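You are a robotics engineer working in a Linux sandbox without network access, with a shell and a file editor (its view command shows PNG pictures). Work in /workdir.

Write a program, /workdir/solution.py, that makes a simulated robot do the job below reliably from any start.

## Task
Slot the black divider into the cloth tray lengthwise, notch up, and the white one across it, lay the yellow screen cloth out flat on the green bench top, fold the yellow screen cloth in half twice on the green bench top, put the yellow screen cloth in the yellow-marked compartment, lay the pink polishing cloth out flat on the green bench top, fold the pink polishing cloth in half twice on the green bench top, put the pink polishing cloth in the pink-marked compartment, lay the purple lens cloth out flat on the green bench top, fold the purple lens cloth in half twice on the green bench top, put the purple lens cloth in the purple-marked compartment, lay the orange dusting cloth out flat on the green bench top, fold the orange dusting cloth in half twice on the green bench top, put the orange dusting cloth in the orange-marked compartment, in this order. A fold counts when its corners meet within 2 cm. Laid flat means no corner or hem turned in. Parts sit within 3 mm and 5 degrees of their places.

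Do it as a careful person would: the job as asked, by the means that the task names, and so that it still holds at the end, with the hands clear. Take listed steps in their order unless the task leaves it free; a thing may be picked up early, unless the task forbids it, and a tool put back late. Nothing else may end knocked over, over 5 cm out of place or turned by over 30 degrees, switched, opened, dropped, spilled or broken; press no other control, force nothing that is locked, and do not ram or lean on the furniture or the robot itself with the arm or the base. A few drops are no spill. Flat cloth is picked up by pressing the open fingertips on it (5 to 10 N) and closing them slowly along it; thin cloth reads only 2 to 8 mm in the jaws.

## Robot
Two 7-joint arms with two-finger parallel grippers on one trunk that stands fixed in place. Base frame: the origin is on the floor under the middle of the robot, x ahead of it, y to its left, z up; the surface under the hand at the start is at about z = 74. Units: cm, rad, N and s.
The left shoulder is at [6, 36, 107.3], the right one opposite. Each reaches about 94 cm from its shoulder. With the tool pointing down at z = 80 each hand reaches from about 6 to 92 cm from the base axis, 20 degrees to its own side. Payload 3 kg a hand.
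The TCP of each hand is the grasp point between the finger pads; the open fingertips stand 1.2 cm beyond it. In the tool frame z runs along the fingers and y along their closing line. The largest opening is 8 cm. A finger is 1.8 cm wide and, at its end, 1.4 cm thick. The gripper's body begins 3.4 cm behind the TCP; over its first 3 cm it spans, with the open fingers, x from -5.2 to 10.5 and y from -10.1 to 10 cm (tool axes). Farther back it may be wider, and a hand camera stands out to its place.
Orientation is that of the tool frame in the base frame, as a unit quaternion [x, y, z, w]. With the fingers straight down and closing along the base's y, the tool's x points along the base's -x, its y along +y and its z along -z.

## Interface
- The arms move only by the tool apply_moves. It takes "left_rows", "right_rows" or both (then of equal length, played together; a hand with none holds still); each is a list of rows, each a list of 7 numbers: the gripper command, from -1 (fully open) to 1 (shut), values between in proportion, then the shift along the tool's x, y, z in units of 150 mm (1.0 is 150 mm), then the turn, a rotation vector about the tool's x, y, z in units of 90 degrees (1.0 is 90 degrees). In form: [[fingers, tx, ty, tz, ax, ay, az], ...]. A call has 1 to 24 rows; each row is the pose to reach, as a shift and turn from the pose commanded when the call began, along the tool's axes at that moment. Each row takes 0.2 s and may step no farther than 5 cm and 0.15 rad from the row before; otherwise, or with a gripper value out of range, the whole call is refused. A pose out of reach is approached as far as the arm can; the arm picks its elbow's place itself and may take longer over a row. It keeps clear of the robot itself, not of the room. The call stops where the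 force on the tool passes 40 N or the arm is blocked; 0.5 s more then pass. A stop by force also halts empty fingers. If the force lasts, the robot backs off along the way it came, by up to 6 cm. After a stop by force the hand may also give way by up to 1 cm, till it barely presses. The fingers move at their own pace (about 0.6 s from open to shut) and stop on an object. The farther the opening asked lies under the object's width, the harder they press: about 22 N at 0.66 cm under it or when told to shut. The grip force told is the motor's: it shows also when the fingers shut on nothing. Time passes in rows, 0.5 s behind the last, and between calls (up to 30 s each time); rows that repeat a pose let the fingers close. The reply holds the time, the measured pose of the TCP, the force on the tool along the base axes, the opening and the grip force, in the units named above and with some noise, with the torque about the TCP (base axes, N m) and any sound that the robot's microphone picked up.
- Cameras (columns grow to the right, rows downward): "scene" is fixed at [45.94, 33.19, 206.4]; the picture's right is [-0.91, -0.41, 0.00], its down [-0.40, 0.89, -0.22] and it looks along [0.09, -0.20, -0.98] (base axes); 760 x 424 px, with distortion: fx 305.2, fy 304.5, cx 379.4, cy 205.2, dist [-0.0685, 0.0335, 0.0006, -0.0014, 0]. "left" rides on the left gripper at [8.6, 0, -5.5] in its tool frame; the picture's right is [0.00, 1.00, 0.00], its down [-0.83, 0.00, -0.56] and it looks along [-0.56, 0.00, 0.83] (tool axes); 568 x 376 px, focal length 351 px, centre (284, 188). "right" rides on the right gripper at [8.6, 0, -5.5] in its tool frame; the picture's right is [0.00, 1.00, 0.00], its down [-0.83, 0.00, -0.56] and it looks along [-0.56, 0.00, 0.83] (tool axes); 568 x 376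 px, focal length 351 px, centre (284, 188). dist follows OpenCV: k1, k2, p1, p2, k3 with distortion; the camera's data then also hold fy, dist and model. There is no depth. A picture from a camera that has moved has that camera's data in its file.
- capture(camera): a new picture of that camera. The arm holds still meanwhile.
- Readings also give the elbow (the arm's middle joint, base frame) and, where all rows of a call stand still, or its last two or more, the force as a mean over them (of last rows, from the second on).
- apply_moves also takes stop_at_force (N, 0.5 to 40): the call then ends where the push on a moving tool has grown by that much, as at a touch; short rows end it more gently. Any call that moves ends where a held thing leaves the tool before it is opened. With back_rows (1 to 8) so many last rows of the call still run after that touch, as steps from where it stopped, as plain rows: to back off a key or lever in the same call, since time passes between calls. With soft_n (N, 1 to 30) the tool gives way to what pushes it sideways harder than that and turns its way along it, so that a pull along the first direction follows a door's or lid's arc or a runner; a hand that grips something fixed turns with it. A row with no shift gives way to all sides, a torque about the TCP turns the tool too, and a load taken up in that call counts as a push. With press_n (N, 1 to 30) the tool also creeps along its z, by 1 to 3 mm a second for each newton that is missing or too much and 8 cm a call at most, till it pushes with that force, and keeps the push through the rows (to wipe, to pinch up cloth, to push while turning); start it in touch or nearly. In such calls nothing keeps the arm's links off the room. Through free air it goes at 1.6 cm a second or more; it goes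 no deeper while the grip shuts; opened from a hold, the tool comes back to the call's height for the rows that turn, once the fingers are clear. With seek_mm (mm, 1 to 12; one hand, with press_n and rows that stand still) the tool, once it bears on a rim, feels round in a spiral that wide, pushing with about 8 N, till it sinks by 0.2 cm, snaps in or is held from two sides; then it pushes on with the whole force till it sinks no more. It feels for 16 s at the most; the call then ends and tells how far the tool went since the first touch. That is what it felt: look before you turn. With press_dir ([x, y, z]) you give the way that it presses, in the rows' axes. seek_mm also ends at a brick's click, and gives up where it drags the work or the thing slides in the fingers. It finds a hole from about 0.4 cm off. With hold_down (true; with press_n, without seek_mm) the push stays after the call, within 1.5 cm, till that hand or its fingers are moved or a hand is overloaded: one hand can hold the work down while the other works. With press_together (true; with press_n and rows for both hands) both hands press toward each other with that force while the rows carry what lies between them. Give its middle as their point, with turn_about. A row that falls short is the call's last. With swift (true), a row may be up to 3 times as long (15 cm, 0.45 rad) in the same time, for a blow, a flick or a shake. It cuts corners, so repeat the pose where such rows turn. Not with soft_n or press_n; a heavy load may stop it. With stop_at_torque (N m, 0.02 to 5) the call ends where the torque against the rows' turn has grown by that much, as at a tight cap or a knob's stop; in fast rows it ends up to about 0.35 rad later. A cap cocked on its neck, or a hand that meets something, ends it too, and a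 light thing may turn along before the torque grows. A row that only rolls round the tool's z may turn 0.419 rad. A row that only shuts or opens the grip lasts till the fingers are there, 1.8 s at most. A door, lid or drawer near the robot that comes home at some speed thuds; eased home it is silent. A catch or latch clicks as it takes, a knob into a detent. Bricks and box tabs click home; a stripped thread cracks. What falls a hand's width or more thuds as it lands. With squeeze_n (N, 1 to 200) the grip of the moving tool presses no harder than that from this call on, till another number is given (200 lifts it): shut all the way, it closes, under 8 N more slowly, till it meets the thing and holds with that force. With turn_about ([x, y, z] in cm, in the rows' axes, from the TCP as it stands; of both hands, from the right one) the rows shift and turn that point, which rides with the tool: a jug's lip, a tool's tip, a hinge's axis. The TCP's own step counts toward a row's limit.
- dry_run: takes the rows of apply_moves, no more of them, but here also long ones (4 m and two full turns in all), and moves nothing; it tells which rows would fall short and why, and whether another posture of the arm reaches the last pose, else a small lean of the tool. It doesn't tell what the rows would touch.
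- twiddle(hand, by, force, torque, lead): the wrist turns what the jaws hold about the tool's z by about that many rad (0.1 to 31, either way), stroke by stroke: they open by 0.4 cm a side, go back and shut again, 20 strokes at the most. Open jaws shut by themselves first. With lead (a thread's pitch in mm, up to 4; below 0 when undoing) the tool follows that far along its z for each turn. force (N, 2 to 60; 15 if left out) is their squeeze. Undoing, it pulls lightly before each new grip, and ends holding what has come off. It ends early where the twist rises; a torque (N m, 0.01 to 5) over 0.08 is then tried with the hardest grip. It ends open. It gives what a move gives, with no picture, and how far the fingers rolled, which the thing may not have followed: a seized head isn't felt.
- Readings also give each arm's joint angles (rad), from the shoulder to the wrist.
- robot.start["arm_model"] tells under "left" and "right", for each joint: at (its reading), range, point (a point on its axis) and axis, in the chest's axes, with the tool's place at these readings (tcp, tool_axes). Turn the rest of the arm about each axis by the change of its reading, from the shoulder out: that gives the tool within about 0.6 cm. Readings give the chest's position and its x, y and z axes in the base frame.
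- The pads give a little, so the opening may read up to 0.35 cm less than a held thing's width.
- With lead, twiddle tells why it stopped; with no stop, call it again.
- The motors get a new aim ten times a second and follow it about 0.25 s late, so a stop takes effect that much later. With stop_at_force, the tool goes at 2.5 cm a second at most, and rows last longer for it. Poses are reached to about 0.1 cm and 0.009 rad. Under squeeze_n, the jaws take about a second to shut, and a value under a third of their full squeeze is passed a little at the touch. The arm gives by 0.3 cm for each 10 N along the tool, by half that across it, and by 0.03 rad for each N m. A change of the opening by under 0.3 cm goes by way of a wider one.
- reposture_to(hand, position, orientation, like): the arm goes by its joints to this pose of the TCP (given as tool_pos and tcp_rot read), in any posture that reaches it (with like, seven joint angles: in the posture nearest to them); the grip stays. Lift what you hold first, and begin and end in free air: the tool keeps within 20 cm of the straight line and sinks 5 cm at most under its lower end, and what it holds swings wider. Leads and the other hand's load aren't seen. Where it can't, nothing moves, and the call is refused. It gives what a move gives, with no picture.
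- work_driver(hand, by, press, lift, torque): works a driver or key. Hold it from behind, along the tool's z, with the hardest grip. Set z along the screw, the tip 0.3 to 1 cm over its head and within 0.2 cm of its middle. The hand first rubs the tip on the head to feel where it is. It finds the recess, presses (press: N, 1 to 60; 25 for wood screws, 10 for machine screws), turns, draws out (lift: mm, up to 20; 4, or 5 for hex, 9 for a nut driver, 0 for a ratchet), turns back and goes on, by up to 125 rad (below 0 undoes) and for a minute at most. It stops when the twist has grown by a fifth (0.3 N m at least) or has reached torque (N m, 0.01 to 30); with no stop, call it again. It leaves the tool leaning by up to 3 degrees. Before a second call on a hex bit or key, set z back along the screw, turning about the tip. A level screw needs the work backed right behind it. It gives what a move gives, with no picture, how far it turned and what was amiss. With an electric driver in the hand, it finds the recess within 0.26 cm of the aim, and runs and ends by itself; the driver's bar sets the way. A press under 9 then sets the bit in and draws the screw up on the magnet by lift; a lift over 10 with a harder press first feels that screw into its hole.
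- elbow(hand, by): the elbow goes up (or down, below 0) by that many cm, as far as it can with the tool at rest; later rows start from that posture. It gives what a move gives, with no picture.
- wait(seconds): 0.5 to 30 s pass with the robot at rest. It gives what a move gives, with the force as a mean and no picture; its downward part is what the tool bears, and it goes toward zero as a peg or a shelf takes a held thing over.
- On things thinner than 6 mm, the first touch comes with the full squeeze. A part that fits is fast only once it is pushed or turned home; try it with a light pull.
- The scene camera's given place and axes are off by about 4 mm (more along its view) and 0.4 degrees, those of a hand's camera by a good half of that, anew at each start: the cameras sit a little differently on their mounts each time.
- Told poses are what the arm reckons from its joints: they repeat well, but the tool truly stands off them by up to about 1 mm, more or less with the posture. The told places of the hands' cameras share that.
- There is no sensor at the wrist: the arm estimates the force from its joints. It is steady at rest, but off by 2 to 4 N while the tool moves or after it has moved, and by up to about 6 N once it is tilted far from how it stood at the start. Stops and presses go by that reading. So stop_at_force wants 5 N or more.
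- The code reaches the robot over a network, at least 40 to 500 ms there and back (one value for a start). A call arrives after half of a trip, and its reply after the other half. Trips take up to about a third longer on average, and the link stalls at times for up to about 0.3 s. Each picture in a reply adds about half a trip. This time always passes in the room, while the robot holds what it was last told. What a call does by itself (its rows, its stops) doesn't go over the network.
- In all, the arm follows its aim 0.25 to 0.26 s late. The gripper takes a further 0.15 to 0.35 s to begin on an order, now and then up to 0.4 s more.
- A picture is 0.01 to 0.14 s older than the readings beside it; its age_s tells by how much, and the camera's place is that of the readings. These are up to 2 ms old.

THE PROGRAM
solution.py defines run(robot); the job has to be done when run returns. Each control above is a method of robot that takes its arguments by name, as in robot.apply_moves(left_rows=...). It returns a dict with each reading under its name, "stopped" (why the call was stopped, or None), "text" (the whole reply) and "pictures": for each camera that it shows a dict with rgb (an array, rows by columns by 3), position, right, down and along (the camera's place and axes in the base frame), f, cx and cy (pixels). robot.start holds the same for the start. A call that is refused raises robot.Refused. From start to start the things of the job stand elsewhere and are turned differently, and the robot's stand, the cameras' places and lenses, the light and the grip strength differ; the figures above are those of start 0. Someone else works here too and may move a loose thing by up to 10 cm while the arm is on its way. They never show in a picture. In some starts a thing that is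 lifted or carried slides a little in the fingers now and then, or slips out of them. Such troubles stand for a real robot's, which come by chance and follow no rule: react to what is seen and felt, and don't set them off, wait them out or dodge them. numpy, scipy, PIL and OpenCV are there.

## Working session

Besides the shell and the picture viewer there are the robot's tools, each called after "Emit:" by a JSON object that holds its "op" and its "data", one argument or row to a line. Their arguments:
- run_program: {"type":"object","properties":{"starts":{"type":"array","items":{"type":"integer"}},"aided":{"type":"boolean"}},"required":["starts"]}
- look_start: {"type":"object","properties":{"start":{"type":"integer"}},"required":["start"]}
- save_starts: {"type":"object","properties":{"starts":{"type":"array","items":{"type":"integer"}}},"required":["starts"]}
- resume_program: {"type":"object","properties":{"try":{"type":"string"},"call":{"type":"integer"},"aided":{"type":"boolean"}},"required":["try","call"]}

Start 0 reads:
t: 0.0
left_tool_pos: [50.36, 11.35, 99.9]
left_tcp_rot: [-0.001, 1.0, 0.0, -0.001]
left_force: [0.0, 0.0, 0.0]
left_moment: [0.0, 0.0, 0.0]
left_width: 8.0
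left_grasp_force: 0.1
left_joint angles: [0.374, -0.028, 0.133, 2.3, 0.005, 0.869, 0.504]
left_elbow: [12.41, 32.28, 139.11]
right_tool_pos: [47.69, -31.64, 100.4]
right_tcp_rot: [-0.001, 1.0, 0.0, 0.0]
right_force: [0.0, 0.0, 0.0]
right_moment: [0.0, 0.0, 0.0]
right_width: 8.0
right_grasp_force: 0.0
right_joint angles: [0.024, -0.298, 0.08, 2.58, 0.031, 0.859, 0.08]
right_elbow: [4.61, -35.39, 139.9]
chest position: [-0.0, 0.0, 107.3]
chest axes: [[1.0, 0.0004, 0.0], [-0.0004, 1.0, 0.0], [0.0, 0.0, 1.0]]
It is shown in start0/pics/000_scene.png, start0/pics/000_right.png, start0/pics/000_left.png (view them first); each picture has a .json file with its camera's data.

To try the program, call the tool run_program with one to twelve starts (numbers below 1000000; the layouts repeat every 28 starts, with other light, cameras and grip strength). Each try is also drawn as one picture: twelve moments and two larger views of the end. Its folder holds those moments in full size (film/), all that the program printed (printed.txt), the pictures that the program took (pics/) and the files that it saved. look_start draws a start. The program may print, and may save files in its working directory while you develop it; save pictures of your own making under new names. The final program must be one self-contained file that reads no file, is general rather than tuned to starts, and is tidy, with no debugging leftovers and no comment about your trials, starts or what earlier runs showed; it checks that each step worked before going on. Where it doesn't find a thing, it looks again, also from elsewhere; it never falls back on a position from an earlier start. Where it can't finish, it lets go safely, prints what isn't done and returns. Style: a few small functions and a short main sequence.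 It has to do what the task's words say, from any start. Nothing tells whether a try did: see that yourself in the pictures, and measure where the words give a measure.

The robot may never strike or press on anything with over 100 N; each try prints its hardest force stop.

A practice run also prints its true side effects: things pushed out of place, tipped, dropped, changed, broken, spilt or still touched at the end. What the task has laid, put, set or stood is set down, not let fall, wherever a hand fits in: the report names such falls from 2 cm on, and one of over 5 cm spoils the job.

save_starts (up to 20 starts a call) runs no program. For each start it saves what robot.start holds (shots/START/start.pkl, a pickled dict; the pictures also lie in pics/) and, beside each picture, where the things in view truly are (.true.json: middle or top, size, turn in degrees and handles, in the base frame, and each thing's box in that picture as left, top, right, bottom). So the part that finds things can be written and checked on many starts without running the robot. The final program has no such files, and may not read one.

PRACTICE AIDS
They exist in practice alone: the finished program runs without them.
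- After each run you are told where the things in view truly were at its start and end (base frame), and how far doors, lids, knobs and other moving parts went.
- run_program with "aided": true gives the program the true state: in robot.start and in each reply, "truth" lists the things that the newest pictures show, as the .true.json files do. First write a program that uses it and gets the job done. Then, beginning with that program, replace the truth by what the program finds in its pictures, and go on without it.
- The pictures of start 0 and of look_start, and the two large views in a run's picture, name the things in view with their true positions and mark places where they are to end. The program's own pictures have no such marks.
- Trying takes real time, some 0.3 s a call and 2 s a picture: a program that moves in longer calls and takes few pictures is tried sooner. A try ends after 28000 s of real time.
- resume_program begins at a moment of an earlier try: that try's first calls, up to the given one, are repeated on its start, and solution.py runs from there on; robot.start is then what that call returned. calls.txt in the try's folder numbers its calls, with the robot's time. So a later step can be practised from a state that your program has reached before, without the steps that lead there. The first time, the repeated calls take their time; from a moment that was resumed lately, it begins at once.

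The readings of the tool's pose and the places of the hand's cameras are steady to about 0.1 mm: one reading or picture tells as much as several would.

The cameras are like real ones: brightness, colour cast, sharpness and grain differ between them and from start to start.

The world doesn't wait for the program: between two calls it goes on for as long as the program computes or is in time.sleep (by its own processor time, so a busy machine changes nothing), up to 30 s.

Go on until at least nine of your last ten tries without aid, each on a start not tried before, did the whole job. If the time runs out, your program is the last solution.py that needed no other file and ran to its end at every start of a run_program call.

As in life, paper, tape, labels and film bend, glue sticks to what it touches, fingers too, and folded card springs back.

```bash
cd /workdir; ls -laR . | head -50; cat start0/pics/*.json; nproc; free -g; python3 -c "import cv2, scipy, numpy; print(cv2.__version__, scipy.__version__, numpy.__version__)"
```

```text
.:
total 16
drwxr-xr-x  4 agent agent 4096 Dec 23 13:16 .
drwxr-xr-x 22 root  root  4096 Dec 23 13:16 ..
drwxr-xr-x  2 agent agent 4096 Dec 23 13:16 pics
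drwxr-xr-x  3 agent agent 4096 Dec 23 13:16 start0

./pics:
total 8
drwxr-xr-x 2 agent agent 4096 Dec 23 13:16 .
drwxr-xr-x 4 agent agent 4096 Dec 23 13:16 ..

./start0:
total 12
drwxr-xr-x 3 agent agent 4096 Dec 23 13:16 .
drwxr-xr-x 4 agent agent 4096 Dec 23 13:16 ..
drwxr-xr-x 2 agent agent 4096 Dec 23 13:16 pics

./start0/pics:
total 932
drwxr-xr-x 2 agent agent   4096 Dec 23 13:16 .
drwxr-xr-x 3 agent agent   4096 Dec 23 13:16 ..
-rw-r--r-- 1 agent agent    193 Jan  1  1970 000_left.json
-rw-r--r-- 1 agent agent 213391 Jan  1  1970 000_left.png
-rw-r--r-- 1 agent agent    193 Jan  1  1970 000_right.json
-rw-r--r-- 1 agent agent 239978 Jan  1  1970 000_right.png
-rw-r--r-- 1 agent agent    273 Jan  1  1970 000_scene.json
-rw-r--r-- 1 agent agent 473201 Jan  1  1970 000_scene.png
{"position": [41.68, 11.34, 105.43], "right": [-0.0018, 1.0, 0.0017], "down": [0.8279, 0.0006, 0.5608], "along": [0.5608, 0.0024, -0.8279], "f": 350.9, "cx": 284.0, "cy": 188.0, "age_s": 0.029}{"position": [39.02, -31.62, 105.8], "right": [-0.0023, 1.0, 0.0001], "down": [0.8273, 0.0019, 0.5618], "along": [0.5618, 0.0014, -0.8273], "f": 350.9, "cx": 284.0, "cy": 188.0, "age_s": 0.052}{"position": [45.94, 33.19, 206.4], "right": [-0.9118, -0.4107, 0.0], "down": [-0.4008, 0.89, -0.2175], "along": [0.0893, -0.1983, -0.9761], "f": 305.2, "cx": 379.4, "cy": 205.2, "fy": 304.5, "dist": [-0.0685, 0.0335, 0.0006, -0.0014, 0], "model": "radial", "age_s": 0.044}2
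               total        used        free      shared  buff/cache   available
Mem:               3           0           3           0           0           3
Swap:              0           0           0
4.12.0 1.16.1 2.3.5
```

View /workdir/start0/pics/000_scene.png

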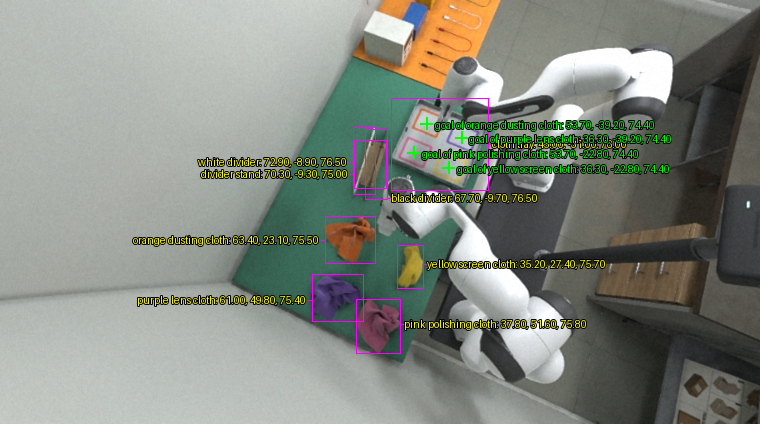

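View /workdir/start0/pics/000_right.png

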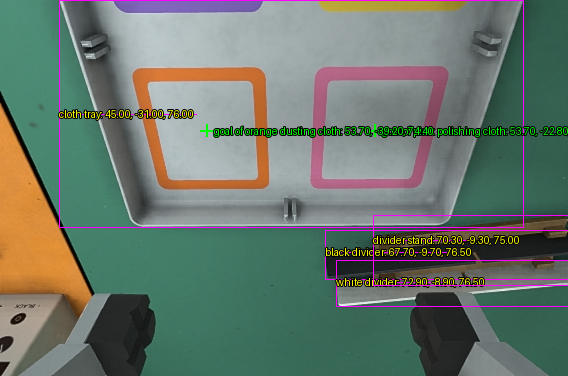

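View /workdir/start0/pics/000_left.png

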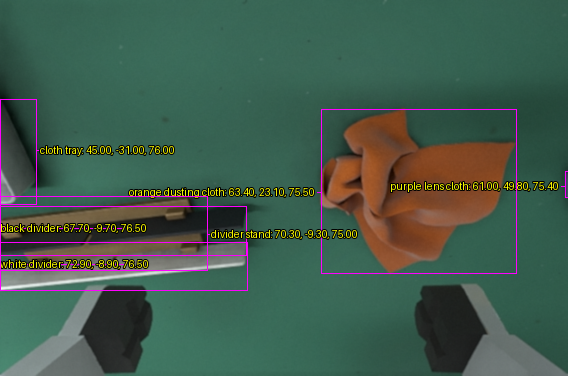

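Emit:
{"op": "save_starts", "data": {
  "starts": [0,1,2,3,4,5,6,7,8,9,10,11,12,13,14,15,16,17,18,19]
}}

```text
shots/0: start.pkl, pics/000_scene.true.json, pics/000_right.true.json, pics/000_left.true.json
shots/1: start.pkl, pics/000_scene.true.json, pics/000_right.true.json, pics/000_left.true.json
shots/2: start.pkl, pics/000_scene.true.json, pics/000_right.true.json, pics/000_left.true.json
shots/3: start.pkl, pics/000_scene.true.json, pics/000_right.true.json, pics/000_left.true.json
shots/4: start.pkl, pics/000_scene.true.json, pics/000_right.true.json, pics/000_left.true.json
shots/5: start.pkl, pics/000_scene.true.json, pics/000_right.true.json, pics/000_left.true.json
shots/6: start.pkl, pics/000_scene.true.json, pics/000_right.true.json, pics/000_left.true.json
shots/7: start.pkl, pics/000_scene.true.json, pics/000_right.true.json, pics/000_left.true.json
shots/8: start.pkl, pics/000_scene.true.json, pics/000_right.true.json, pics/000_left.true.json
shots/9: start.pkl, pics/000_scene.true.json, pics/000_right.true.json, pics/000_left.true.json
shots/10: start.pkl, pics/000_scene.true.json, pics/000_right.true.json, pics/000_left.true.json
shots/11: start.pkl, pics/000_scene.true.json, pics/000_right.true.json, pics/000_left.true.json
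shots/12: start.pkl, pics/000_scene.true.json, pics/000_right.true.json, pics/000_left.true.json
shots/13: start.pkl, pics/000_scene.true.json, pics/000_right.true.json, pics/000_left.true.json
shots/14: start.pkl, pics/000_scene.true.json, pics/000_right.true.json, pics/000_left.true.json
shots/15: start.pkl, pics/000_scene.true.json, pics/000_right.true.json, pics/000_left.true.json
shots/16: start.pkl, pics/000_scene.true.json, pics/000_right.true.json, pics/000_left.true.json
shots/17: start.pkl, pics/000_scene.true.json, pics/000_right.true.json, pics/000_left.true.json
shots/18: start.pkl, pics/000_scene.true.json, pics/000_right.true.json, pics/000_left.true.json
shots/19: start.pkl, pics/000_scene.true.json, pics/000_right.true.json, pics/000_left.true.json
```

```bash
cd /workdir; ls -R shots | head -40; cat shots/0/pics/*scene*.true.json
```

```text
shots:
0
1
10
11
12
13
14
15
16
17
18
19
2
3
4
5
6
7
8
9

shots/0:
pics
start.pkl

shots/0/pics:
000_left.json
000_left.png
000_left.true.json
000_right.json
000_right.png
000_right.true.json
000_scene.json
000_scene.png
000_scene.true.json

shots/1:
pics
start.pkl
{"time_s": 0.0, "things": [{"name": "black divider", "centre": [67.7, -9.7, 76.5], "size": [34.2, 0.4, 3.4], "yaw": -82.0, "tilt": 0, "foot_top_z": [74.8, 78.2], "box": [365, 129, 387, 199]}, {"name": "white divider", "centre": [72.9, -8.9, 76.5], "size": [32.2, 0.4, 3.4], "yaw": -82.0, "tilt": 0, "foot_top_z": [74.8, 78.2], "box": [353, 127, 375, 194]}, {"name": "yellow screen cloth", "centre": [35.2, 27.4, 75.7], "corners": [[31.0, 31.3, 76.4], [36.6, 16.1, 74.2], [40.1, 18.8, 74.5], [38.6, 34.2, 76.3]], "top_z": 78.5, "own_corners": [[38.9, 26.5, 74.1], [34.3, 35.1, 74.1], [31.3, 21.8, 74.6], [36.6, 16.1, 74.2]], "lies_open": 0.22, "box": [397, 245,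 423, 288]}, {"name": "green bench top", "top": [63.0, 2.5, 74.0], "size": [119.0, 78.0], "yaw": 90.0}, {"name": "yellow-marked compartment", "top": [36.3, -22.8, 74.4], "size": [15.8, 16.8], "yaw": -90.0}, {"name": "pink polishing cloth", "centre": [37.8, 51.6, 75.8], "corners": [[32.3, 45.5, 74.4], [46.1, 45.3, 74.2], [47.0, 55.9, 74.8], [33.4, 63.5, 74.1]], "top_z": 80.7, "own_corners": [[39.9, 44.9, 74.1], [32.3, 53.0, 74.1], [33.4, 63.5, 74.1], [42.4, 48.2, 74.2]], "lies_open": 0.38, "box": [356, 299, 400, 353]}, {"name": "pink-marked compartment", "top": [53.7, -22.8, 74.4], "size": [15.8, 16.8], "yaw": -90.0}, {"name": "purple lens cloth", "centre": [61.0, 49.8, 75.4], "corners": [[47.9, 46.8, 76.1], [61.2, 40.9, 74.1], [68.6, 51.7, 75.3], [56.7, 59.9, 74.1]], "top_z": 79.1, "own_corners": [[62.9, 53.8, 74.1], [56.7, 59.9, 74.1], [47.9, 46.8, 76.1], [59.7, 43.5, 74.1]], "lies_open": 0.4, "box": [312, 274, 363, 321]}, {"name": "purple-marked compartment", "top": [36.3, -39.2, 74.4], "size": [15.8, 16.8], "yaw": -90.0}, {"name": "orange dusting cloth", "centre": [63.4, 23.1, 75.5], "corners": [[55.5, 18.3, 74.6], [64.4, 15.4, 75.5], [76.5, 25.1, 74.1], [57.7, 34.4, 74.2]], "top_z": 78.7, "own_corners": [[59.5, 16.4, 74.1], [54.2, 22.7, 74.1], [57.7, 34.4, 74.2], [76.5, 25.1, 74.1]], "lies_open": 0.42, "box": [325, 216, 375, 263]}, {"name": "orange-marked compartment", "top": [53.7, -39.2, 74.4], "size": [15.8, 16.8], "yaw": -90.0}, {"name": "cloth tray", "centre": [45.0, -31.0, 76.0], "size": [33.0, 35.0, 4.0], "yaw": -90.0, "tilt": 0, "foot_top_z": [74.0, 78.0], "box": [391, 98, 488, 190]}, {"name": "divider stand", "centre": [70.3, -9.3, 75.0], "size": [22.0, 9.0, 2.0], "yaw": -82.0, "tilt": 0, "foot_top_z": [74.0, 76.0], "box": [354, 140, 386, 188]}]}
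```

Emit:
{"op": "save_starts", "data": {
  "starts": [20,21,22,23,24,25,26,27]
}}

```text
shots/20: start.pkl, pics/000_scene.true.json, pics/000_right.true.json, pics/000_left.true.json
shots/21: start.pkl, pics/000_scene.true.json, pics/000_right.true.json, pics/000_left.true.json
shots/22: start.pkl, pics/000_scene.true.json, pics/000_right.true.json, pics/000_left.true.json
shots/23: start.pkl, pics/000_scene.true.json, pics/000_right.true.json, pics/000_left.true.json
shots/24: start.pkl, pics/000_scene.true.json, pics/000_right.true.json, pics/000_left.true.json
shots/25: start.pkl, pics/000_scene.true.json, pics/000_right.true.json, pics/000_left.true.json
shots/26: start.pkl, pics/000_scene.true.json, pics/000_right.true.json, pics/000_left.true.json
shots/27: start.pkl, pics/000_scene.true.json, pics/000_right.true.json, pics/000_left.true.json
```

```bash
cd /workdir; python3 -c "
import pickle, json
s=pickle.load(open('shots/0/start.pkl','rb'))
for k,v in s.items():
    if k!='pictures': print(k, ':', v)
print({k:list(v.keys()) for k,v in s['pictures'].items()})
for i in range(20):
    t=json.load(open(f'shots/{i}/pics/000_scene.true.json'))['things']
    s=pickle.load(open(f'shots/{i}/start.pkl','rb'))
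    print(i, s['left_tool_pos'], s['right_tool_pos'], s['pictures']['scene']['position'], s['chest position'])
    for x in t:
        print('   ',x['name'], x.get('centre',x.get('top')), x.get('size'), x.get('yaw'), x.get('lies_open',''))
"
```

```text
stopped : None
text : t: 0.0
left_tool_pos: [50.36, 11.35, 99.9]
left_tcp_rot: [-0.001, 1.0, 0.0, -0.001]
left_force: [0.0, 0.0, 0.0]
left_moment: [0.0, 0.0, 0.0]
left_width: 8.0
left_grasp_force: 0.1
left_joint angles: [0.374, -0.028, 0.133, 2.3, 0.005, 0.869, 0.504]
left_elbow: [12.41, 32.28, 139.11]
right_tool_pos: [47.69, -31.64, 100.4]
right_tcp_rot: [-0.001, 1.0, 0.0, 0.0]
right_force: [0.0, 0.0, 0.0]
right_moment: [0.0, 0.0, 0.0]
right_width: 8.0
right_grasp_force: 0.0
right_joint angles: [0.024, -0.298, 0.08, 2.58, 0.031, 0.859, 0.08]
right_elbow: [4.61, -35.39, 139.9]
chest position: [-0.0, 0.0, 107.3]
chest axes: [[1.0, 0.0004, 0.0], [-0.0004, 1.0, 0.0], [0.0, 0.0, 1.0]]
t : 0.0
left_tool_pos : [50.36, 11.35, 99.9]
left_tcp_rot : [-0.001, 1.0, 0.0, -0.001]
left_force : [0.0, 0.0, 0.0]
left_moment : [0.0, 0.0, 0.0]
left_width : 8.0
left_grasp_force : 0.1
left_joint angles : [0.374, -0.028, 0.133, 2.3, 0.005, 0.869, 0.504]
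left_elbow : [12.41, 32.28, 139.11]
right_tool_pos : [47.69, -31.64, 100.4]
right_tcp_rot : [-0.001, 1.0, 0.0, 0.0]
right_force : [0.0, 0.0, 0.0]
right_moment : [0.0, 0.0, 0.0]
right_width : 8.0
right_grasp_force : 0.0
right_joint angles : [0.024, -0.298, 0.08, 2.58, 0.031, 0.859, 0.08]
right_elbow : [4.61, -35.39, 139.9]
chest position : [-0.0, 0.0, 107.3]
chest axes : [[1.0, 0.0004, 0.0], [-0.0004, 1.0, 0.0], [0.0, 0.0, 1.0]]
arm_model : {'left': {'at': [0.37437, -0.02775, 0.13299, 2.30087, 0.00454, 0.86935, 0.50492], 'range': [[-2.86234, 2.86234], [-1.72788, 1.72788], [-2.86234, 2.86234], [0.10472, 3.03687], [-2.86234, 2.86234], [-0.57596, 3.12414], [-3.64774, 2.07694]], 'point': [[6.0, 36.0, 0.0], [6.0, 36.0, 0.0], [5.19, 36.32, 31.59], [12.39, 32.31, 31.81], [42.7, 15.54, 13.29], [42.7, 15.54, 13.29], [50.39, 11.3, 2.58]], 'axis': [[0.0, 0.0, -1.0], [0.3656, 0.9308, 0.0], [0.0258, -0.0101, -0.9996], [0.4858, 0.874, 0.0037], [-0.6682, 0.3687, 0.6462], [0.4833, 0.8755, 0.0002], [0.001, -0.0008, 1.0]], 'slides': [False, False, False, False, False, False, False], 'tcp': [50.38, 11.31, -7.42], 'tool_axes': [[-1.0, -0.0005, 0.001], [-0.0005, 1.0, 0.0008], [-0.001, 0.0008, -1.0]]}, 'right': {'at': [0.02391, -0.29828, 0.08081, 2.5796, 0.03072, 0.85957, 0.07994], 'range': [[-2.86234, 2.86234], [-1.72788, 1.72788], [-2.86234, 2.86234], [0.10472, 3.03687], [-2.86234, 2.86234], [-0.57596, 3.12414], [-3.64774, 2.07694]], 'point': [[6.0, -36.0, 0.0], [6.0, -36.0, 0.0], [-3.28, -36.22, 30.21], [4.56, -35.37, 32.62], [38.9, -32.33, 13.8], [38.9, -32.33, 13.8], [47.67, -31.62, 3.1]], 'axis': [[0.0, 0.0, 1.0], [-0.0239, 0.9997, 0.0], [-0.2937, -0.007, 0.9559], [-0.101, 0.9946, -0.0237], [0.7551, 0.0611, -0.6528], [-0.0811, 0.9967, -0.0005], [0.0, -0.0005, -1.0]], 'slides': [False, False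, False, False, False, False, False], 'tcp': [47.67, -31.63, -6.9], 'tool_axes': [[-1.0, -0.0011, 0.0], [-0.0012, 1.0, -0.0005], [0.0, -0.0005, -1.0]]}}
{'scene': ['position', 'right', 'down', 'along', 'f', 'cx', 'cy', 'fy', 'dist', 'model', 'age_s', 'rgb'], 'right': ['position', 'right', 'down', 'along', 'f', 'cx', 'cy', 'age_s', 'rgb'], 'left': ['position', 'right', 'down', 'along', 'f', 'cx', 'cy', 'age_s', 'rgb']}
0 [50.36, 11.35, 99.9] [47.69, -31.64, 100.4] [ 45.94  33.19 206.4 ] [-0.0, 0.0, 107.3]
    black divider [67.7, -9.7, 76.5] [34.2, 0.4, 3.4] -82.0 
    white divider [72.9, -8.9, 76.5] [32.2, 0.4, 3.4] -82.0 
    yellow screen cloth [35.2, 27.4, 75.7] None None 0.22
    green bench top [63.0, 2.5, 74.0] [119.0, 78.0] 90.0 
    yellow-marked compartment [36.3, -22.8, 74.4] [15.8, 16.8] -90.0 
    pink polishing cloth [37.8, 51.6, 75.8] None None 0.38
    pink-marked compartment [53.7, -22.8, 74.4] [15.8, 16.8] -90.0 
    purple lens cloth [61.0, 49.8, 75.4] None None 0.4
    purple-marked compartment [36.3, -39.2, 74.4] [15.8, 16.8] -90.0 
    orange dusting cloth [63.4, 23.1, 75.5] None None 0.42
    orange-marked compartment [53.7, -39.2, 74.4] [15.8, 16.8] -90.0 
    cloth tray [45.0, -31.0, 76.0] [33.0, 35.0, 4.0] -90.0 
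    divider stand [70.3, -9.3, 75.0] [22.0, 9.0, 2.0] -82.0 
1 [64.28, 16.44, 99.17] [63.48, -28.81, 105.49] [ 70.6   34.82 206.49] [-0.0, 0.0, 107.3]
    black divider [68.5, -10.6, 76.5] [34.2, 0.4, 3.4] -100.0 
    white divider [73.6, -11.5, 76.5] [32.2, 0.4, 3.4] -100.0 
    yellow screen cloth [35.2, 27.4, 75.7] None None 0.22
    green bench top [63.0, 2.5, 74.0] [119.0, 78.0] 90.0 
    yellow-marked compartment [36.3, -22.8, 74.4] [15.8, 16.8] -90.0 
    pink polishing cloth [37.9, 51.6, 75.8] None None 0.38
    pink-marked compartment [53.7, -22.8, 74.4] [15.8, 16.8] -90.0 
    purple lens cloth [60.5, 53.3, 75.7] None None 0.38
    purple-marked compartment [36.3, -39.2, 74.4] [15.8, 16.8] -90.0 
    orange dusting cloth [62.9, 28.4, 75.9] None None 0.37
    orange-marked compartment [53.7, -39.2, 74.4] [15.8, 16.8] -90.0 
    cloth tray [45.0, -31.0, 76.0] [33.0, 35.0, 4.0] -90.0 
    divider stand [71.0, -11.1, 75.0] [22.0, 9.0, 2.0] -100.0 
2 [48.94, 18.94, 101.4] [62.29, -29.82, 104.44] [ 66.22  15.63 210.56] [0.0, 0.02, 107.31]
    black divider [68.7, 4.3, 76.5] [34.2, 0.4, 3.4] -81.0 
    white divider [73.9, 5.2, 76.5] [32.2, 0.4, 3.4] -81.0 
    yellow screen cloth [35.2, 32.4, 75.7] None None 0.22
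    green bench top [63.0, 7.5, 74.0] [119.0, 78.0] 90.0 
    yellow-marked compartment [36.3, -17.8, 74.4] [15.8, 16.8] -90.0 
    pink polishing cloth [37.9, 56.6, 75.8] None None 0.38
    pink-marked compartment [53.7, -17.8, 74.4] [15.8, 16.8] -90.0 
    purple lens cloth [63.6, 51.2, 75.4] None None 0.42
    purple-marked compartment [36.3, -34.2, 74.4] [15.8, 16.8] -90.0 
    orange dusting cloth [68.4, 30.2, 76.0] None None 0.24
    orange-marked compartment [53.7, -34.2, 74.4] [15.8, 16.8] -90.0 
    cloth tray [45.0, -26.0, 76.0] [33.0, 35.0, 4.0] -90.0 
    divider stand [71.3, 4.8, 75.0] [22.0, 9.0, 2.0] -81.0 
    black test plug [68.4, -62.7, 74.5] [1.1, 1.1, 4.4] -90.0 
3 [52.8, 12.48, 98.11] [59.9, -27.43, 104.6] [ 46.13  48.34 201.15] [-0.01, 0.0, 107.31]
    black divider [67.9, -8.5, 76.5] [34.2, 0.4, 3.4] -89.0 
    white divider [73.1, -8.3, 76.5] [32.2, 0.4, 3.4] -89.0 
    yellow screen cloth [35.2, 27.4, 75.7] None None 0.22
    green bench top [63.0, 2.5, 74.0] [119.0, 78.0] 90.0 
    yellow-marked compartment [36.3, -22.8, 74.4] [15.8, 16.8] -90.0 
    pink polishing cloth [37.8, 51.6, 75.8] None None 0.38
    pink-marked compartment [53.7, -22.8, 74.4] [15.8, 16.8] -90.0 
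    purple lens cloth [60.7, 52.6, 76.0] None None 0.39
    purple-marked compartment [36.3, -39.2, 74.4] [15.8, 16.8] -90.0 
    orange dusting cloth [60.5, 26.4, 76.0] None None 0.38
    orange-marked compartment [53.7, -39.2, 74.4] [15.8, 16.8] -90.0 
    cloth tray [45.0, -31.0, 76.0] [33.0, 35.0, 4.0] -90.0 
    divider stand [70.5, -8.4, 75.0] [22.0, 9.0, 2.0] -89.0 
4 [59.34, 15.55, 98.24] [51.36, -31.17, 105.54] [ 85.17  21.79 206.97] [-0.01, -0.01, 107.3]
    black divider [68.6, 5.7, 76.5] [34.2, 0.4, 3.4] -80.0 
    white divider [73.8, 6.6, 76.5] [32.2, 0.4, 3.4] -80.0 
    yellow screen cloth [35.2, 27.4, 75.7] None None 0.22
    green bench top [63.0, 2.5, 74.0] [119.0, 78.0] 90.0 
    yellow-marked compartment [36.3, -22.8, 74.4] [15.8, 16.8] -90.0 
    pink polishing cloth [37.8, 51.6, 75.8] None None 0.38
    pink-marked compartment [53.7, -22.8, 74.4] [15.8, 16.8] -90.0 
    purple lens cloth [59.2, 52.7, 75.5] None None 0.38
    orange dusting cloth [64.5, 19.1, 77.4] None None 0.23
    orange-marked compartment [53.7, -39.2, 74.4] [15.8, 16.8] -90.0 
    divider stand [71.2, 6.1, 75.0] [22.0, 9.0, 2.0] -80.0 
    cloth tray [45.0, -31.0, 76.0] [33.0, 35.0, 4.0] -90.0 
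5 [63.29, 26.36, 106.37] [61.06, -26.61, 105.21] [ 73.99  39.89 204.51] [0.0, -0.0, 107.31]
    black divider [69.4, -4.3, 76.5] [34.2, 0.4, 3.4] -103.0 
    white divider [74.4, -5.5, 76.5] [32.2, 0.4, 3.4] -103.0 
    yellow screen cloth [35.2, 27.4, 75.7] None None 0.22
    green bench top [63.0, 2.5, 74.0] [119.0, 78.0] 90.0 
    yellow-marked compartment [36.3, -22.8, 74.4] [15.8, 16.8] -90.0 
    pink polishing cloth [37.8, 51.6, 75.8] None None 0.38
    pink-marked compartment [53.7, -22.8, 74.4] [15.8, 16.8] -90.0 
    purple lens cloth [52.4, 43.6, 75.6] None None 0.4
    purple-marked compartment [36.3, -39.2, 74.4] [15.8, 16.8] -90.0 
    orange dusting cloth [66.5, 27.7, 75.6] None None 0.41
    cloth tray [45.0, -31.0, 76.0] [33.0, 35.0, 4.0] -90.0 
    divider stand [71.9, -4.9, 75.0] [22.0, 9.0, 2.0] -103.0 
6 [59.2, 21.8, 103.32] [51.16, -25.06, 98.3] [ 90.32  37.15 202.27] [-0.0, -0.02, 107.29]
    black divider [68.1, -2.9, 76.5] [34.2, 0.4, 3.4] -87.0 
    white divider [73.3, -2.6, 76.5] [32.2, 0.4, 3.4] -87.0 
    yellow screen cloth [35.2, 27.4, 75.7] None None 0.22
    green bench top [63.0, 2.5, 74.0] [119.0, 78.0] 90.0 
    yellow-marked compartment [36.3, -22.8, 74.4] [15.8, 16.8] -90.0 
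    pink polishing cloth [37.8, 51.6, 75.8] None None 0.38
    pink-marked compartment [53.7, -22.8, 74.4] [15.8, 16.8] -90.0 
    purple lens cloth [58.6, 43.3, 75.7] None None 0.38
    orange dusting cloth [69.5, 28.8, 75.6] None None 0.4
    orange-marked compartment [53.7, -39.2, 74.4] [15.8, 16.8] -90.0 
    cloth tray [45.0, -31.0, 76.0] [33.0, 35.0, 4.0] -90.0 
    divider stand [70.7, -2.7, 75.0] [22.0, 9.0, 2.0] -87.0 
7 [48.26, 5.08, 103.08] [46.53, -38.57, 103.6] [ 62.28  17.49 210.62] [-0.01, -0.01, 107.28]
    black divider [69.5, -14.5, 76.5] [34.2, 0.4, 3.4] -73.0 
    white divider [74.5, -13.0, 76.5] [32.2, 0.4, 3.4] -73.0 
    yellow screen cloth [35.2, 17.4, 75.7] None None 0.22
    green bench top [63.0, -7.5, 74.0] [119.0, 78.0] 90.0 
    yellow-marked compartment [36.3, -32.8, 74.4] [15.8, 16.8] -90.0 
    pink polishing cloth [37.9, 41.6, 75.8] None None 0.38
    pink-marked compartment [53.7, -32.8, 74.4] [15.8, 16.8] -90.0 
    purple lens cloth [59.8, 45.9, 76.4] None None 0.25
    purple-marked compartment [36.3, -49.2, 74.4] [15.8, 16.8] -90.0 
    orange dusting cloth [65.0, 13.2, 75.7] None None 0.41
    orange-marked compartment [53.7, -49.2, 74.4] [15.8, 16.8] -90.0 
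    cloth tray [45.0, -41.0, 76.0] [33.0, 35.0, 4.0] -90.0 
    divider stand [72.0, -13.8, 75.0] [22.0, 9.0, 2.0] -73.0 
8 [64.86, 15.09, 102.09] [52.23, -34.34, 101.62] [ 83.66  29.61 204.47] [0.0, -0.01, 107.3]
    black divider [67.5, -9.4, 76.5] [34.2, 0.4, 3.4] -81.0 
    white divider [72.6, -8.6, 76.5] [32.2, 0.4, 3.4] -81.0 
    yellow screen cloth [35.2, 17.4, 75.7] None None 0.22
    green bench top [63.0, -7.5, 74.0] [119.0, 78.0] 90.0 
    yellow-marked compartment [36.3, -32.8, 74.4] [15.8, 16.8] -90.0 
    pink polishing cloth [37.8, 41.6, 75.8] None None 0.38
    pink-marked compartment [53.7, -32.8, 74.4] [15.8, 16.8] -90.0 
    purple lens cloth [63.9, 36.4, 75.4] None None 0.45
    purple-marked compartment [36.3, -49.2, 74.4] [15.8, 16.8] -90.0 
    orange dusting cloth [64.0, 14.7, 75.7] None None 0.35
    orange-marked compartment [53.7, -49.2, 74.4] [15.8, 16.8] -90.0 
    cloth tray [45.0, -41.0, 76.0] [33.0, 35.0, 4.0] -90.0 
    divider stand [70.0, -9.0, 75.0] [22.0, 9.0, 2.0] -81.0 
9 [61.64, 18.25, 102.31] [60.13, -25.93, 103.97] [ 69.91  44.95 203.  ] [-0.02, -0.02, 107.3]
    black divider [68.6, -1.6, 76.5] [34.2, 0.4, 3.4] -81.0 
    white divider [73.7, -0.8, 76.5] [32.2, 0.4, 3.4] -81.0 
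    yellow screen cloth [35.2, 27.4, 75.7] None None 0.22
    green bench top [63.0, 2.5, 74.0] [119.0, 78.0] 90.0 
    yellow-marked compartment [36.3, -22.8, 74.4] [15.8, 16.8] -90.0 
    pink polishing cloth [37.8, 51.6, 75.8] None None 0.38
    pink-marked compartment [53.7, -22.8, 74.4] [15.8, 16.8] -90.0 
    purple lens cloth [56.8, 46.0, 75.6] None None 0.35
    purple-marked compartment [36.3, -39.2, 74.4] [15.8, 16.8] -90.0 
    orange dusting cloth [60.3, 25.3, 75.5] None None 0.36
    orange-marked compartment [53.7, -39.2, 74.4] [15.8, 16.8] -90.0 
    cloth tray [45.0, -31.0, 76.0] [33.0, 35.0, 4.0] -90.0 
    divider stand [71.2, -1.2, 75.0] [22.0, 9.0, 2.0] -81.0 
10 [60.93, 19.62, 101.2] [58.58, -19.16, 103.72] [ 81.87  42.42 204.01] [0.0, -0.0, 107.31]
    black divider [67.7, 8.5, 76.5] [34.2, 0.4, 3.4] -83.0 
    white divider [72.8, 9.2, 76.5] [32.2, 0.4, 3.4] -83.0 
    yellow screen cloth [35.2, 32.4, 75.7] None None 0.22
    green bench top [63.0, 7.5, 74.0] [119.0, 78.0] 90.0 
    yellow-marked compartment [36.3, -17.8, 74.4] [15.8, 16.8] -90.0 
    pink polishing cloth [37.8, 56.6, 75.8] None None 0.38
    pink-marked compartment [53.7, -17.8, 74.4] [15.8, 16.8] -90.0 
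    purple lens cloth [58.4, 54.9, 75.7] None None 0.41
    purple-marked compartment [36.3, -34.2, 74.4] [15.8, 16.8] -90.0 
    orange dusting cloth [67.4, 31.3, 76.4] None None 0.32
    orange-marked compartment [53.7, -34.2, 74.4] [15.8, 16.8] -90.0 
    divider stand [70.2, 8.8, 75.0] [22.0, 9.0, 2.0] -83.0 
    cloth tray [45.0, -26.0, 76.0] [33.0, 35.0, 4.0] -90.0 
11 [58.52, 15.02, 108.58] [49.9, -21.15, 105.11] [ 87.55  27.28 205.46] [0.01, -0.0, 107.3]
    black divider [68.0, 3.0, 76.5] [34.2, 0.4, 3.4] -92.0 
    white divider [73.2, 2.9, 76.5] [32.2, 0.4, 3.4] -92.0 
    yellow screen cloth [35.2, 27.4, 75.7] None None 0.22
    green bench top [63.0, 2.5, 74.0] [119.0, 78.0] 90.0 
    yellow-marked compartment [36.3, -22.8, 74.4] [15.8, 16.8] -90.0 
    pink polishing cloth [37.8, 51.6, 75.8] None None 0.38
    pink-marked compartment [53.7, -22.8, 74.4] [15.8, 16.8] -90.0 
    purple lens cloth [61.7, 46.5, 75.5] None None 0.42
    orange dusting cloth [64.0, 24.7, 75.8] None None 0.3
    orange-marked compartment [53.7, -39.2, 74.4] [15.8, 16.8] -90.0 
    cloth tray [45.0, -31.0, 76.0] [33.0, 35.0, 4.0] -90.0 
    divider stand [70.6, 2.9, 75.0] [22.0, 9.0, 2.0] -92.0 
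12 [52.29, 14.6, 100.3] [47.28, -24.37, 100.06] [ 74.84  17.56 209.36] [-0.0, 0.01, 107.3]
    black divider [68.8, -0.5, 76.5] [34.2, 0.4, 3.4] -89.0 
    white divider [74.0, -0.4, 76.5] [32.2, 0.4, 3.4] -89.0 
    yellow screen cloth [35.2, 27.4, 75.7] None None 0.22
    green bench top [63.0, 2.5, 74.0] [119.0, 78.0] 90.0 
    yellow-marked compartment [36.3, -22.8, 74.4] [15.8, 16.8] -90.0 
    pink polishing cloth [37.9, 51.6, 75.8] None None 0.38
    pink-marked compartment [53.7, -22.8, 74.4] [15.8, 16.8] -90.0 
    purple lens cloth [63.2, 50.3, 75.3] None None 0.43
    orange dusting cloth [66.4, 24.8, 75.4] None None 0.43
    orange-marked compartment [53.7, -39.2, 74.4] [15.8, 16.8] -90.0 
    cloth tray [45.0, -31.0, 76.0] [33.0, 35.0, 4.0] -90.0 
    divider stand [71.4, -0.4, 75.0] [22.0, 9.0, 2.0] -89.0 
13 [50.81, 21.19, 105.55] [59.92, -32.59, 103.64] [ 67.61  42.99 204.04] [-0.0, 0.0, 107.3]
    black divider [67.4, -5.9, 76.5] [34.2, 0.4, 3.4] -87.0 
    white divider [72.6, -5.6, 76.5] [32.2, 0.4, 3.4] -87.0 
    yellow screen cloth [35.2, 27.4, 75.7] None None 0.22
    green bench top [63.0, 2.5, 74.0] [119.0, 78.0] 90.0 
    yellow-marked compartment [36.3, -22.8, 74.4] [15.8, 16.8] -90.0 
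    pink polishing cloth [37.9, 51.6, 75.8] None None 0.38
    pink-marked compartment [53.7, -22.8, 74.4] [15.8, 16.8] -90.0 
    purple lens cloth [60.4, 44.5, 75.6] None None 0.45
    purple-marked compartment [36.3, -39.2, 74.4] [15.8, 16.8] -90.0 
    orange dusting cloth [61.1, 22.0, 75.8] None None 0.38
    orange-marked compartment [53.7, -39.2, 74.4] [15.8, 16.8] -90.0 
    cloth tray [45.0, -31.0, 76.0] [33.0, 35.0, 4.0] -90.0 
    divider stand [70.0, -5.8, 75.0] [22.0, 9.0, 2.0] -87.0 
14 [56.89, 17.52, 105.91] [47.62, -22.71, 106.45] [ 86.89  45.17 202.03] [-0.02, -0.0, 107.3]
    black divider [69.3, 8.2, 76.5] [34.2, 0.4, 3.4] -101.0 
    white divider [74.4, 7.2, 76.5] [32.2, 0.4, 3.4] -101.0 
    yellow screen cloth [35.2, 32.4, 75.7] None None 0.22
    green bench top [63.0, 7.5, 74.0] [119.0, 78.0] 90.0 
    yellow-marked compartment [36.3, -17.8, 74.4] [15.8, 16.8] -90.0 
    pink polishing cloth [37.8, 56.6, 75.8] None None 0.38
    pink-marked compartment [53.7, -17.8, 74.4] [15.8, 16.8] -90.0 
    purple lens cloth [55.8, 50.3, 75.9] None None 0.31
    purple-marked compartment [36.3, -34.2, 74.4] [15.8, 16.8] -90.0 
    orange dusting cloth [66.0, 30.5, 75.5] None None 0.4
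    orange-marked compartment [53.7, -34.2, 74.4] [15.8, 16.8] -90.0 
    cloth tray [45.0, -26.0, 76.0] [33.0, 35.0, 4.0] -90.0 
    divider stand [71.9, 7.7, 75.0] [22.0, 9.0, 2.0] -101.0 
15 [52.8, 22.53, 98.61] [59.06, -27.61, 103.36] [ 43.31  29.18 207.61] [0.01, -0.0, 107.3]
    black divider [69.1, 6.1, 76.5] [34.2, 0.4, 3.4] -99.0 
    white divider [74.2, 5.2, 76.5] [32.2, 0.4, 3.4] -99.0 
    yellow screen cloth [35.2, 32.4, 75.7] None None 0.22
    green bench top [63.0, 7.5, 74.0] [119.0, 78.0] 90.0 
    yellow-marked compartment [36.3, -17.8, 74.4] [15.8, 16.8] -90.0 
    pink polishing cloth [37.8, 56.6, 75.8] None None 0.38
    pink-marked compartment [53.7, -17.8, 74.4] [15.8, 16.8] -90.0 
    purple lens cloth [61.7, 57.4, 75.5] None None 0.4
    purple-marked compartment [36.3, -34.2, 74.4] [15.8, 16.8] -90.0 
    orange dusting cloth [64.6, 32.9, 75.8] None None 0.4
    orange-marked compartment [53.7, -34.2, 74.4] [15.8, 16.8] -90.0 
    cloth tray [45.0, -26.0, 76.0] [33.0, 35.0, 4.0] -90.0 
    divider stand [71.7, 5.6, 75.0] [22.0, 9.0, 2.0] -99.0 
16 [48.28, 4.91, 99.57] [43.96, -35.47, 98.4] [ 69.82  19.64 209.71] [0.01, 0.01, 107.3]
    black divider [69.1, -14.9, 76.5] [34.2, 0.4, 3.4] -101.0 
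    white divider [74.2, -15.8, 76.5] [32.2, 0.4, 3.4] -101.0 
    yellow screen cloth [35.2, 17.4, 75.7] None None 0.22
    green bench top [63.0, -7.5, 74.0] [119.0, 78.0] 90.0 
    yellow-marked compartment [36.3, -32.8, 74.4] [15.8, 16.8] -90.0 
    pink polishing cloth [37.8, 41.6, 75.8] None None 0.38
    pink-marked compartment [53.7, -32.8, 74.4] [15.8, 16.8] -90.0 
    purple lens cloth [55.6, 33.9, 75.7] None None 0.4
    orange dusting cloth [61.0, 9.1, 75.7] None None 0.39
    orange-marked compartment [53.7, -49.2, 74.4] [15.8, 16.8] -90.0 
    cloth tray [45.0, -41.0, 76.0] [33.0, 35.0, 4.0] -90.0 
    divider stand [71.7, -15.3, 75.0] [22.0, 9.0, 2.0] -101.0 
17 [67.05, 16.26, 102.71] [44.37, -28.21, 105.32] [ 79.3   44.18 202.27] [0.0, -0.01, 107.31]
    black divider [68.6, -7.6, 76.5] [34.2, 0.4, 3.4] -95.0 
    white divider [73.8, -8.0, 76.5] [32.2, 0.4, 3.4] -95.0 
    yellow screen cloth [35.2, 27.4, 75.7] None None 0.22
    green bench top [63.0, 2.5, 74.0] [119.0, 78.0] 90.0 
    yellow-marked compartment [36.3, -22.8, 74.4] [15.8, 16.8] -90.0 
    pink polishing cloth [37.9, 51.6, 75.8] None None 0.38
    pink-marked compartment [53.7, -22.8, 74.4] [15.8, 16.8] -90.0 
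    purple lens cloth [60.6, 54.2, 75.7] None None 0.36
    purple-marked compartment [36.3, -39.2, 74.4] [15.8, 16.8] -90.0 
    orange dusting cloth [63.7, 23.3, 75.4] None None 0.42
    orange-marked compartment [53.7, -39.2, 74.4] [15.8, 16.8] -90.0 
    cloth tray [45.0, -31.0, 76.0] [33.0, 35.0, 4.0] -90.0 
    divider stand [71.2, -7.8, 75.0] [22.0, 9.0, 2.0] -95.0 
18 [63.36, 20.75, 98.16] [55.89, -32.39, 108.65] [ 73.78  33.5  206.37] [-0.01, 0.01, 107.3]
    black divider [69.1, 0.1, 76.5] [34.2, 0.4, 3.4] -89.0 
    white divider [74.3, 0.2, 76.5] [32.2, 0.4, 3.4] -89.0 
    yellow screen cloth [35.2, 27.4, 75.7] None None 0.22
    green bench top [63.0, 2.5, 74.0] [119.0, 78.0] 90.0 
    yellow-marked compartment [36.3, -22.8, 74.4] [15.8, 16.8] -90.0 
    pink polishing cloth [37.9, 51.6, 75.8] None None 0.38
    pink-marked compartment [53.7, -22.8, 74.4] [15.8, 16.8] -90.0 
    purple lens cloth [60.5, 42.5, 75.6] None None 0.4
    purple-marked compartment [36.3, -39.2, 74.4] [15.8, 16.8] -90.0 
    orange dusting cloth [61.2, 21.3, 75.8] None None 0.36
    orange-marked compartment [53.7, -39.2, 74.4] [15.8, 16.8] -90.0 
    divider stand [71.7, 0.1, 75.0] [22.0, 9.0, 2.0] -89.0 
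    cloth tray [45.0, -31.0, 76.0] [33.0, 35.0, 4.0] -90.0 
19 [59.5, 18.14, 101.78] [54.4, -27.75, 102.4] [ 75.65  32.91 206.39] [0.0, -0.01, 107.3]
    black divider [68.6, -3.6, 76.5] [34.2, 0.4, 3.4] -93.0 
    white divider [73.8, -3.9, 76.5] [32.2, 0.4, 3.4] -93.0 
    yellow screen cloth [35.2, 27.4, 75.7] None None 0.22
    green bench top [63.0, 2.5, 74.0] [119.0, 78.0] 90.0 
    yellow-marked compartment [36.3, -22.8, 74.4] [15.8, 16.8] -90.0 
    pink polishing cloth [37.8, 51.6, 75.8] None None 0.38
    pink-marked compartment [53.7, -22.8, 74.4] [15.8, 16.8] -90.0 
    purple lens cloth [62.4, 44.0, 75.4] None None 0.44
    purple-marked compartment [36.3, -39.2, 74.4] [15.8, 16.8] -90.0 
    orange dusting cloth [60.2, 23.6, 75.6] None None 0.39
    orange-marked compartment [53.7, -39.2, 74.4] [15.8, 16.8] -90.0 
    cloth tray [45.0, -31.0, 76.0] [33.0, 35.0, 4.0] -90.0 
    divider stand [71.2, -3.8, 75.0] [22.0, 9.0, 2.0] -93.0 
```

```bash
cd /workdir; mkdir -p dev view; python3 -c "
import pickle, json, numpy as np, cv2
ims=[]
for i in range(28):
    t=json.load(open(f'shots/{i}/pics/000_scene.true.json'))['things']
    s=pickle.load(open(f'shots/{i}/start.pkl','rb'))
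    if i>=20:
        print(i)
        for x in t:
            if 'compart' not in x['name']: print('   ',x['name'], x.get('centre',x.get('top')), x.get('size'), x.get('yaw'), x.get('lies_open',''))
    ims.append(s['pictures']['scene']['rgb'])
print(set(i.shape for i in ims))
M=np.vstack([np.hstack(ims[r*2:r*2+2]) for r in range(3)])
cv2.imwrite('view/scenes.png',M[:,:,::-1])
"
```

```text
20
    black divider [68.3, -5.8, 76.5] [34.2, 0.4, 3.4] -88.0 
    white divider [73.5, -5.6, 76.5] [32.2, 0.4, 3.4] -88.0 
    yellow screen cloth [35.2, 27.4, 75.7] None None 0.22
    green bench top [63.0, 2.5, 74.0] [119.0, 78.0] 90.0 
    pink polishing cloth [37.9, 51.6, 75.8] None None 0.38
    purple lens cloth [58.3, 43.6, 75.5] None None 0.41
    orange dusting cloth [66.6, 27.0, 75.7] None None 0.31
    cloth tray [45.0, -31.0, 76.0] [33.0, 35.0, 4.0] -90.0 
    divider stand [70.9, -5.7, 75.0] [22.0, 9.0, 2.0] -88.0 
21
    black divider [67.5, -21.2, 76.5] [34.2, 0.4, 3.4] -92.0 
    white divider [72.7, -21.4, 76.5] [32.2, 0.4, 3.4] -92.0 
    yellow screen cloth [35.2, 17.4, 75.7] None None 0.22
    green bench top [63.0, -7.5, 74.0] [119.0, 78.0] 90.0 
    pink polishing cloth [37.9, 41.6, 75.8] None None 0.38
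    purple lens cloth [63.7, 37.2, 76.0] None None 0.34
    orange dusting cloth [61.6, 10.1, 75.9] None None 0.36
    cloth tray [45.0, -41.0, 76.0] [33.0, 35.0, 4.0] -90.0 
    divider stand [70.1, -21.3, 75.0] [22.0, 9.0, 2.0] -92.0 
22
    black divider [69.1, -6.9, 76.5] [34.2, 0.4, 3.4] -100.0 
    white divider [74.2, -7.8, 76.5] [32.2, 0.4, 3.4] -100.0 
    yellow screen cloth [35.2, 27.4, 75.7] None None 0.22
    pink polishing cloth [37.9, 51.6, 75.8] None None 0.38
    purple lens cloth [60.9, 49.3, 75.3] None None 0.42
    orange dusting cloth [66.6, 24.5, 75.9] None None 0.26
    cloth tray [45.0, -31.0, 76.0] [33.0, 35.0, 4.0] -90.0 
    divider stand [71.6, -7.3, 75.0] [22.0, 9.0, 2.0] -100.0 
23
    black divider [68.6, 13.0, 76.5] [34.2, 0.4, 3.4] -96.0 
    white divider [73.8, 12.4, 76.5] [32.2, 0.4, 3.4] -96.0 
    yellow screen cloth [35.2, 37.4, 75.7] None None 0.22
    green bench top [63.0, 12.5, 74.0] [119.0, 78.0] 90.0 
    pink polishing cloth [37.8, 61.6, 75.8] None None 0.38
    purple lens cloth [63.0, 55.3, 75.4] None None 0.42
    orange dusting cloth [63.7, 31.3, 75.9] None None 0.38
    cloth tray [45.0, -21.0, 76.0] [33.0, 35.0, 4.0] -90.0 
    divider stand [71.2, 12.7, 75.0] [22.0, 9.0, 2.0] -96.0 
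    black test plug [68.4, -57.7, 74.5] [1.1, 1.1, 4.4] -90.0 
    black test plug [68.4, -65.7, 74.5] [1.1, 1.1, 4.4] -90.0 
24
    black divider [68.1, -9.9, 76.5] [34.2, 0.4, 3.4] -79.0 
    white divider [73.2, -8.9, 76.5] [32.2, 0.4, 3.4] -79.0 
    yellow screen cloth [35.2, 27.4, 75.7] None None 0.22
    green bench top [63.0, 2.5, 74.0] [119.0, 78.0] 90.0 
    pink polishing cloth [37.9, 51.6, 75.8] None None 0.38
    purple lens cloth [59.9, 45.9, 75.5] None None 0.42
    orange dusting cloth [66.9, 26.9, 76.0] None None 0.32
    cloth tray [45.0, -31.0, 76.0] [33.0, 35.0, 4.0] -90.0 
    divider stand [70.7, -9.4, 75.0] [22.0, 9.0, 2.0] -79.0 
25
    black divider [69.1, -3.5, 76.5] [34.2, 0.4, 3.4] -91.0 
    white divider [74.3, -3.6, 76.5] [32.2, 0.4, 3.4] -91.0 
    yellow screen cloth [35.2, 27.4, 75.7] None None 0.22
    green bench top [63.0, 2.5, 74.0] [119.0, 78.0] 90.0 
    pink polishing cloth [37.8, 51.6, 75.8] None None 0.38
    purple lens cloth [56.2, 54.2, 75.6] None None 0.33
    orange dusting cloth [68.8, 25.0, 75.8] None None 0.28
    cloth tray [45.0, -31.0, 76.0] [33.0, 35.0, 4.0] -90.0 
    divider stand [71.7, -3.6, 75.0] [22.0, 9.0, 2.0] -91.0 
26
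    black divider [67.8, -5.3, 76.5] [34.2, 0.4, 3.4] -95.0 
    white divider [73.0, -5.7, 76.5] [32.2, 0.4, 3.4] -95.0 
    yellow screen cloth [35.2, 27.4, 75.7] None None 0.22
    green bench top [63.0, 2.5, 74.0] [119.0, 78.0] 90.0 
    pink polishing cloth [37.8, 51.6, 75.8] None None 0.38
    purple lens cloth [62.3, 49.9, 75.5] None None 0.44
    orange dusting cloth [64.0, 29.9, 75.7] None None 0.4
    cloth tray [45.0, -31.0, 76.0] [33.0, 35.0, 4.0] -90.0 
    divider stand [70.4, -5.5, 75.0] [22.0, 9.0, 2.0] -95.0 
27
    black divider [67.5, 4.0, 76.5] [34.2, 0.4, 3.4] -91.0 
    white divider [72.6, 3.9, 76.5] [32.2, 0.4, 3.4] -91.0 
    yellow screen cloth [35.2, 37.4, 75.7] None None 0.22
    green bench top [63.0, 12.5, 74.0] [119.0, 78.0] 90.0 
    pink polishing cloth [37.8, 61.6, 75.8] None None 0.38
    purple lens cloth [64.7, 57.0, 75.8] None None 0.34
    orange dusting cloth [62.4, 39.1, 75.7] None None 0.31
    cloth tray [45.0, -21.0, 76.0] [33.0, 35.0, 4.0] -90.0 
    divider stand [70.1, 3.9, 75.0] [22.0, 9.0, 2.0] -91.0 
{(424, 760, 3)}
```

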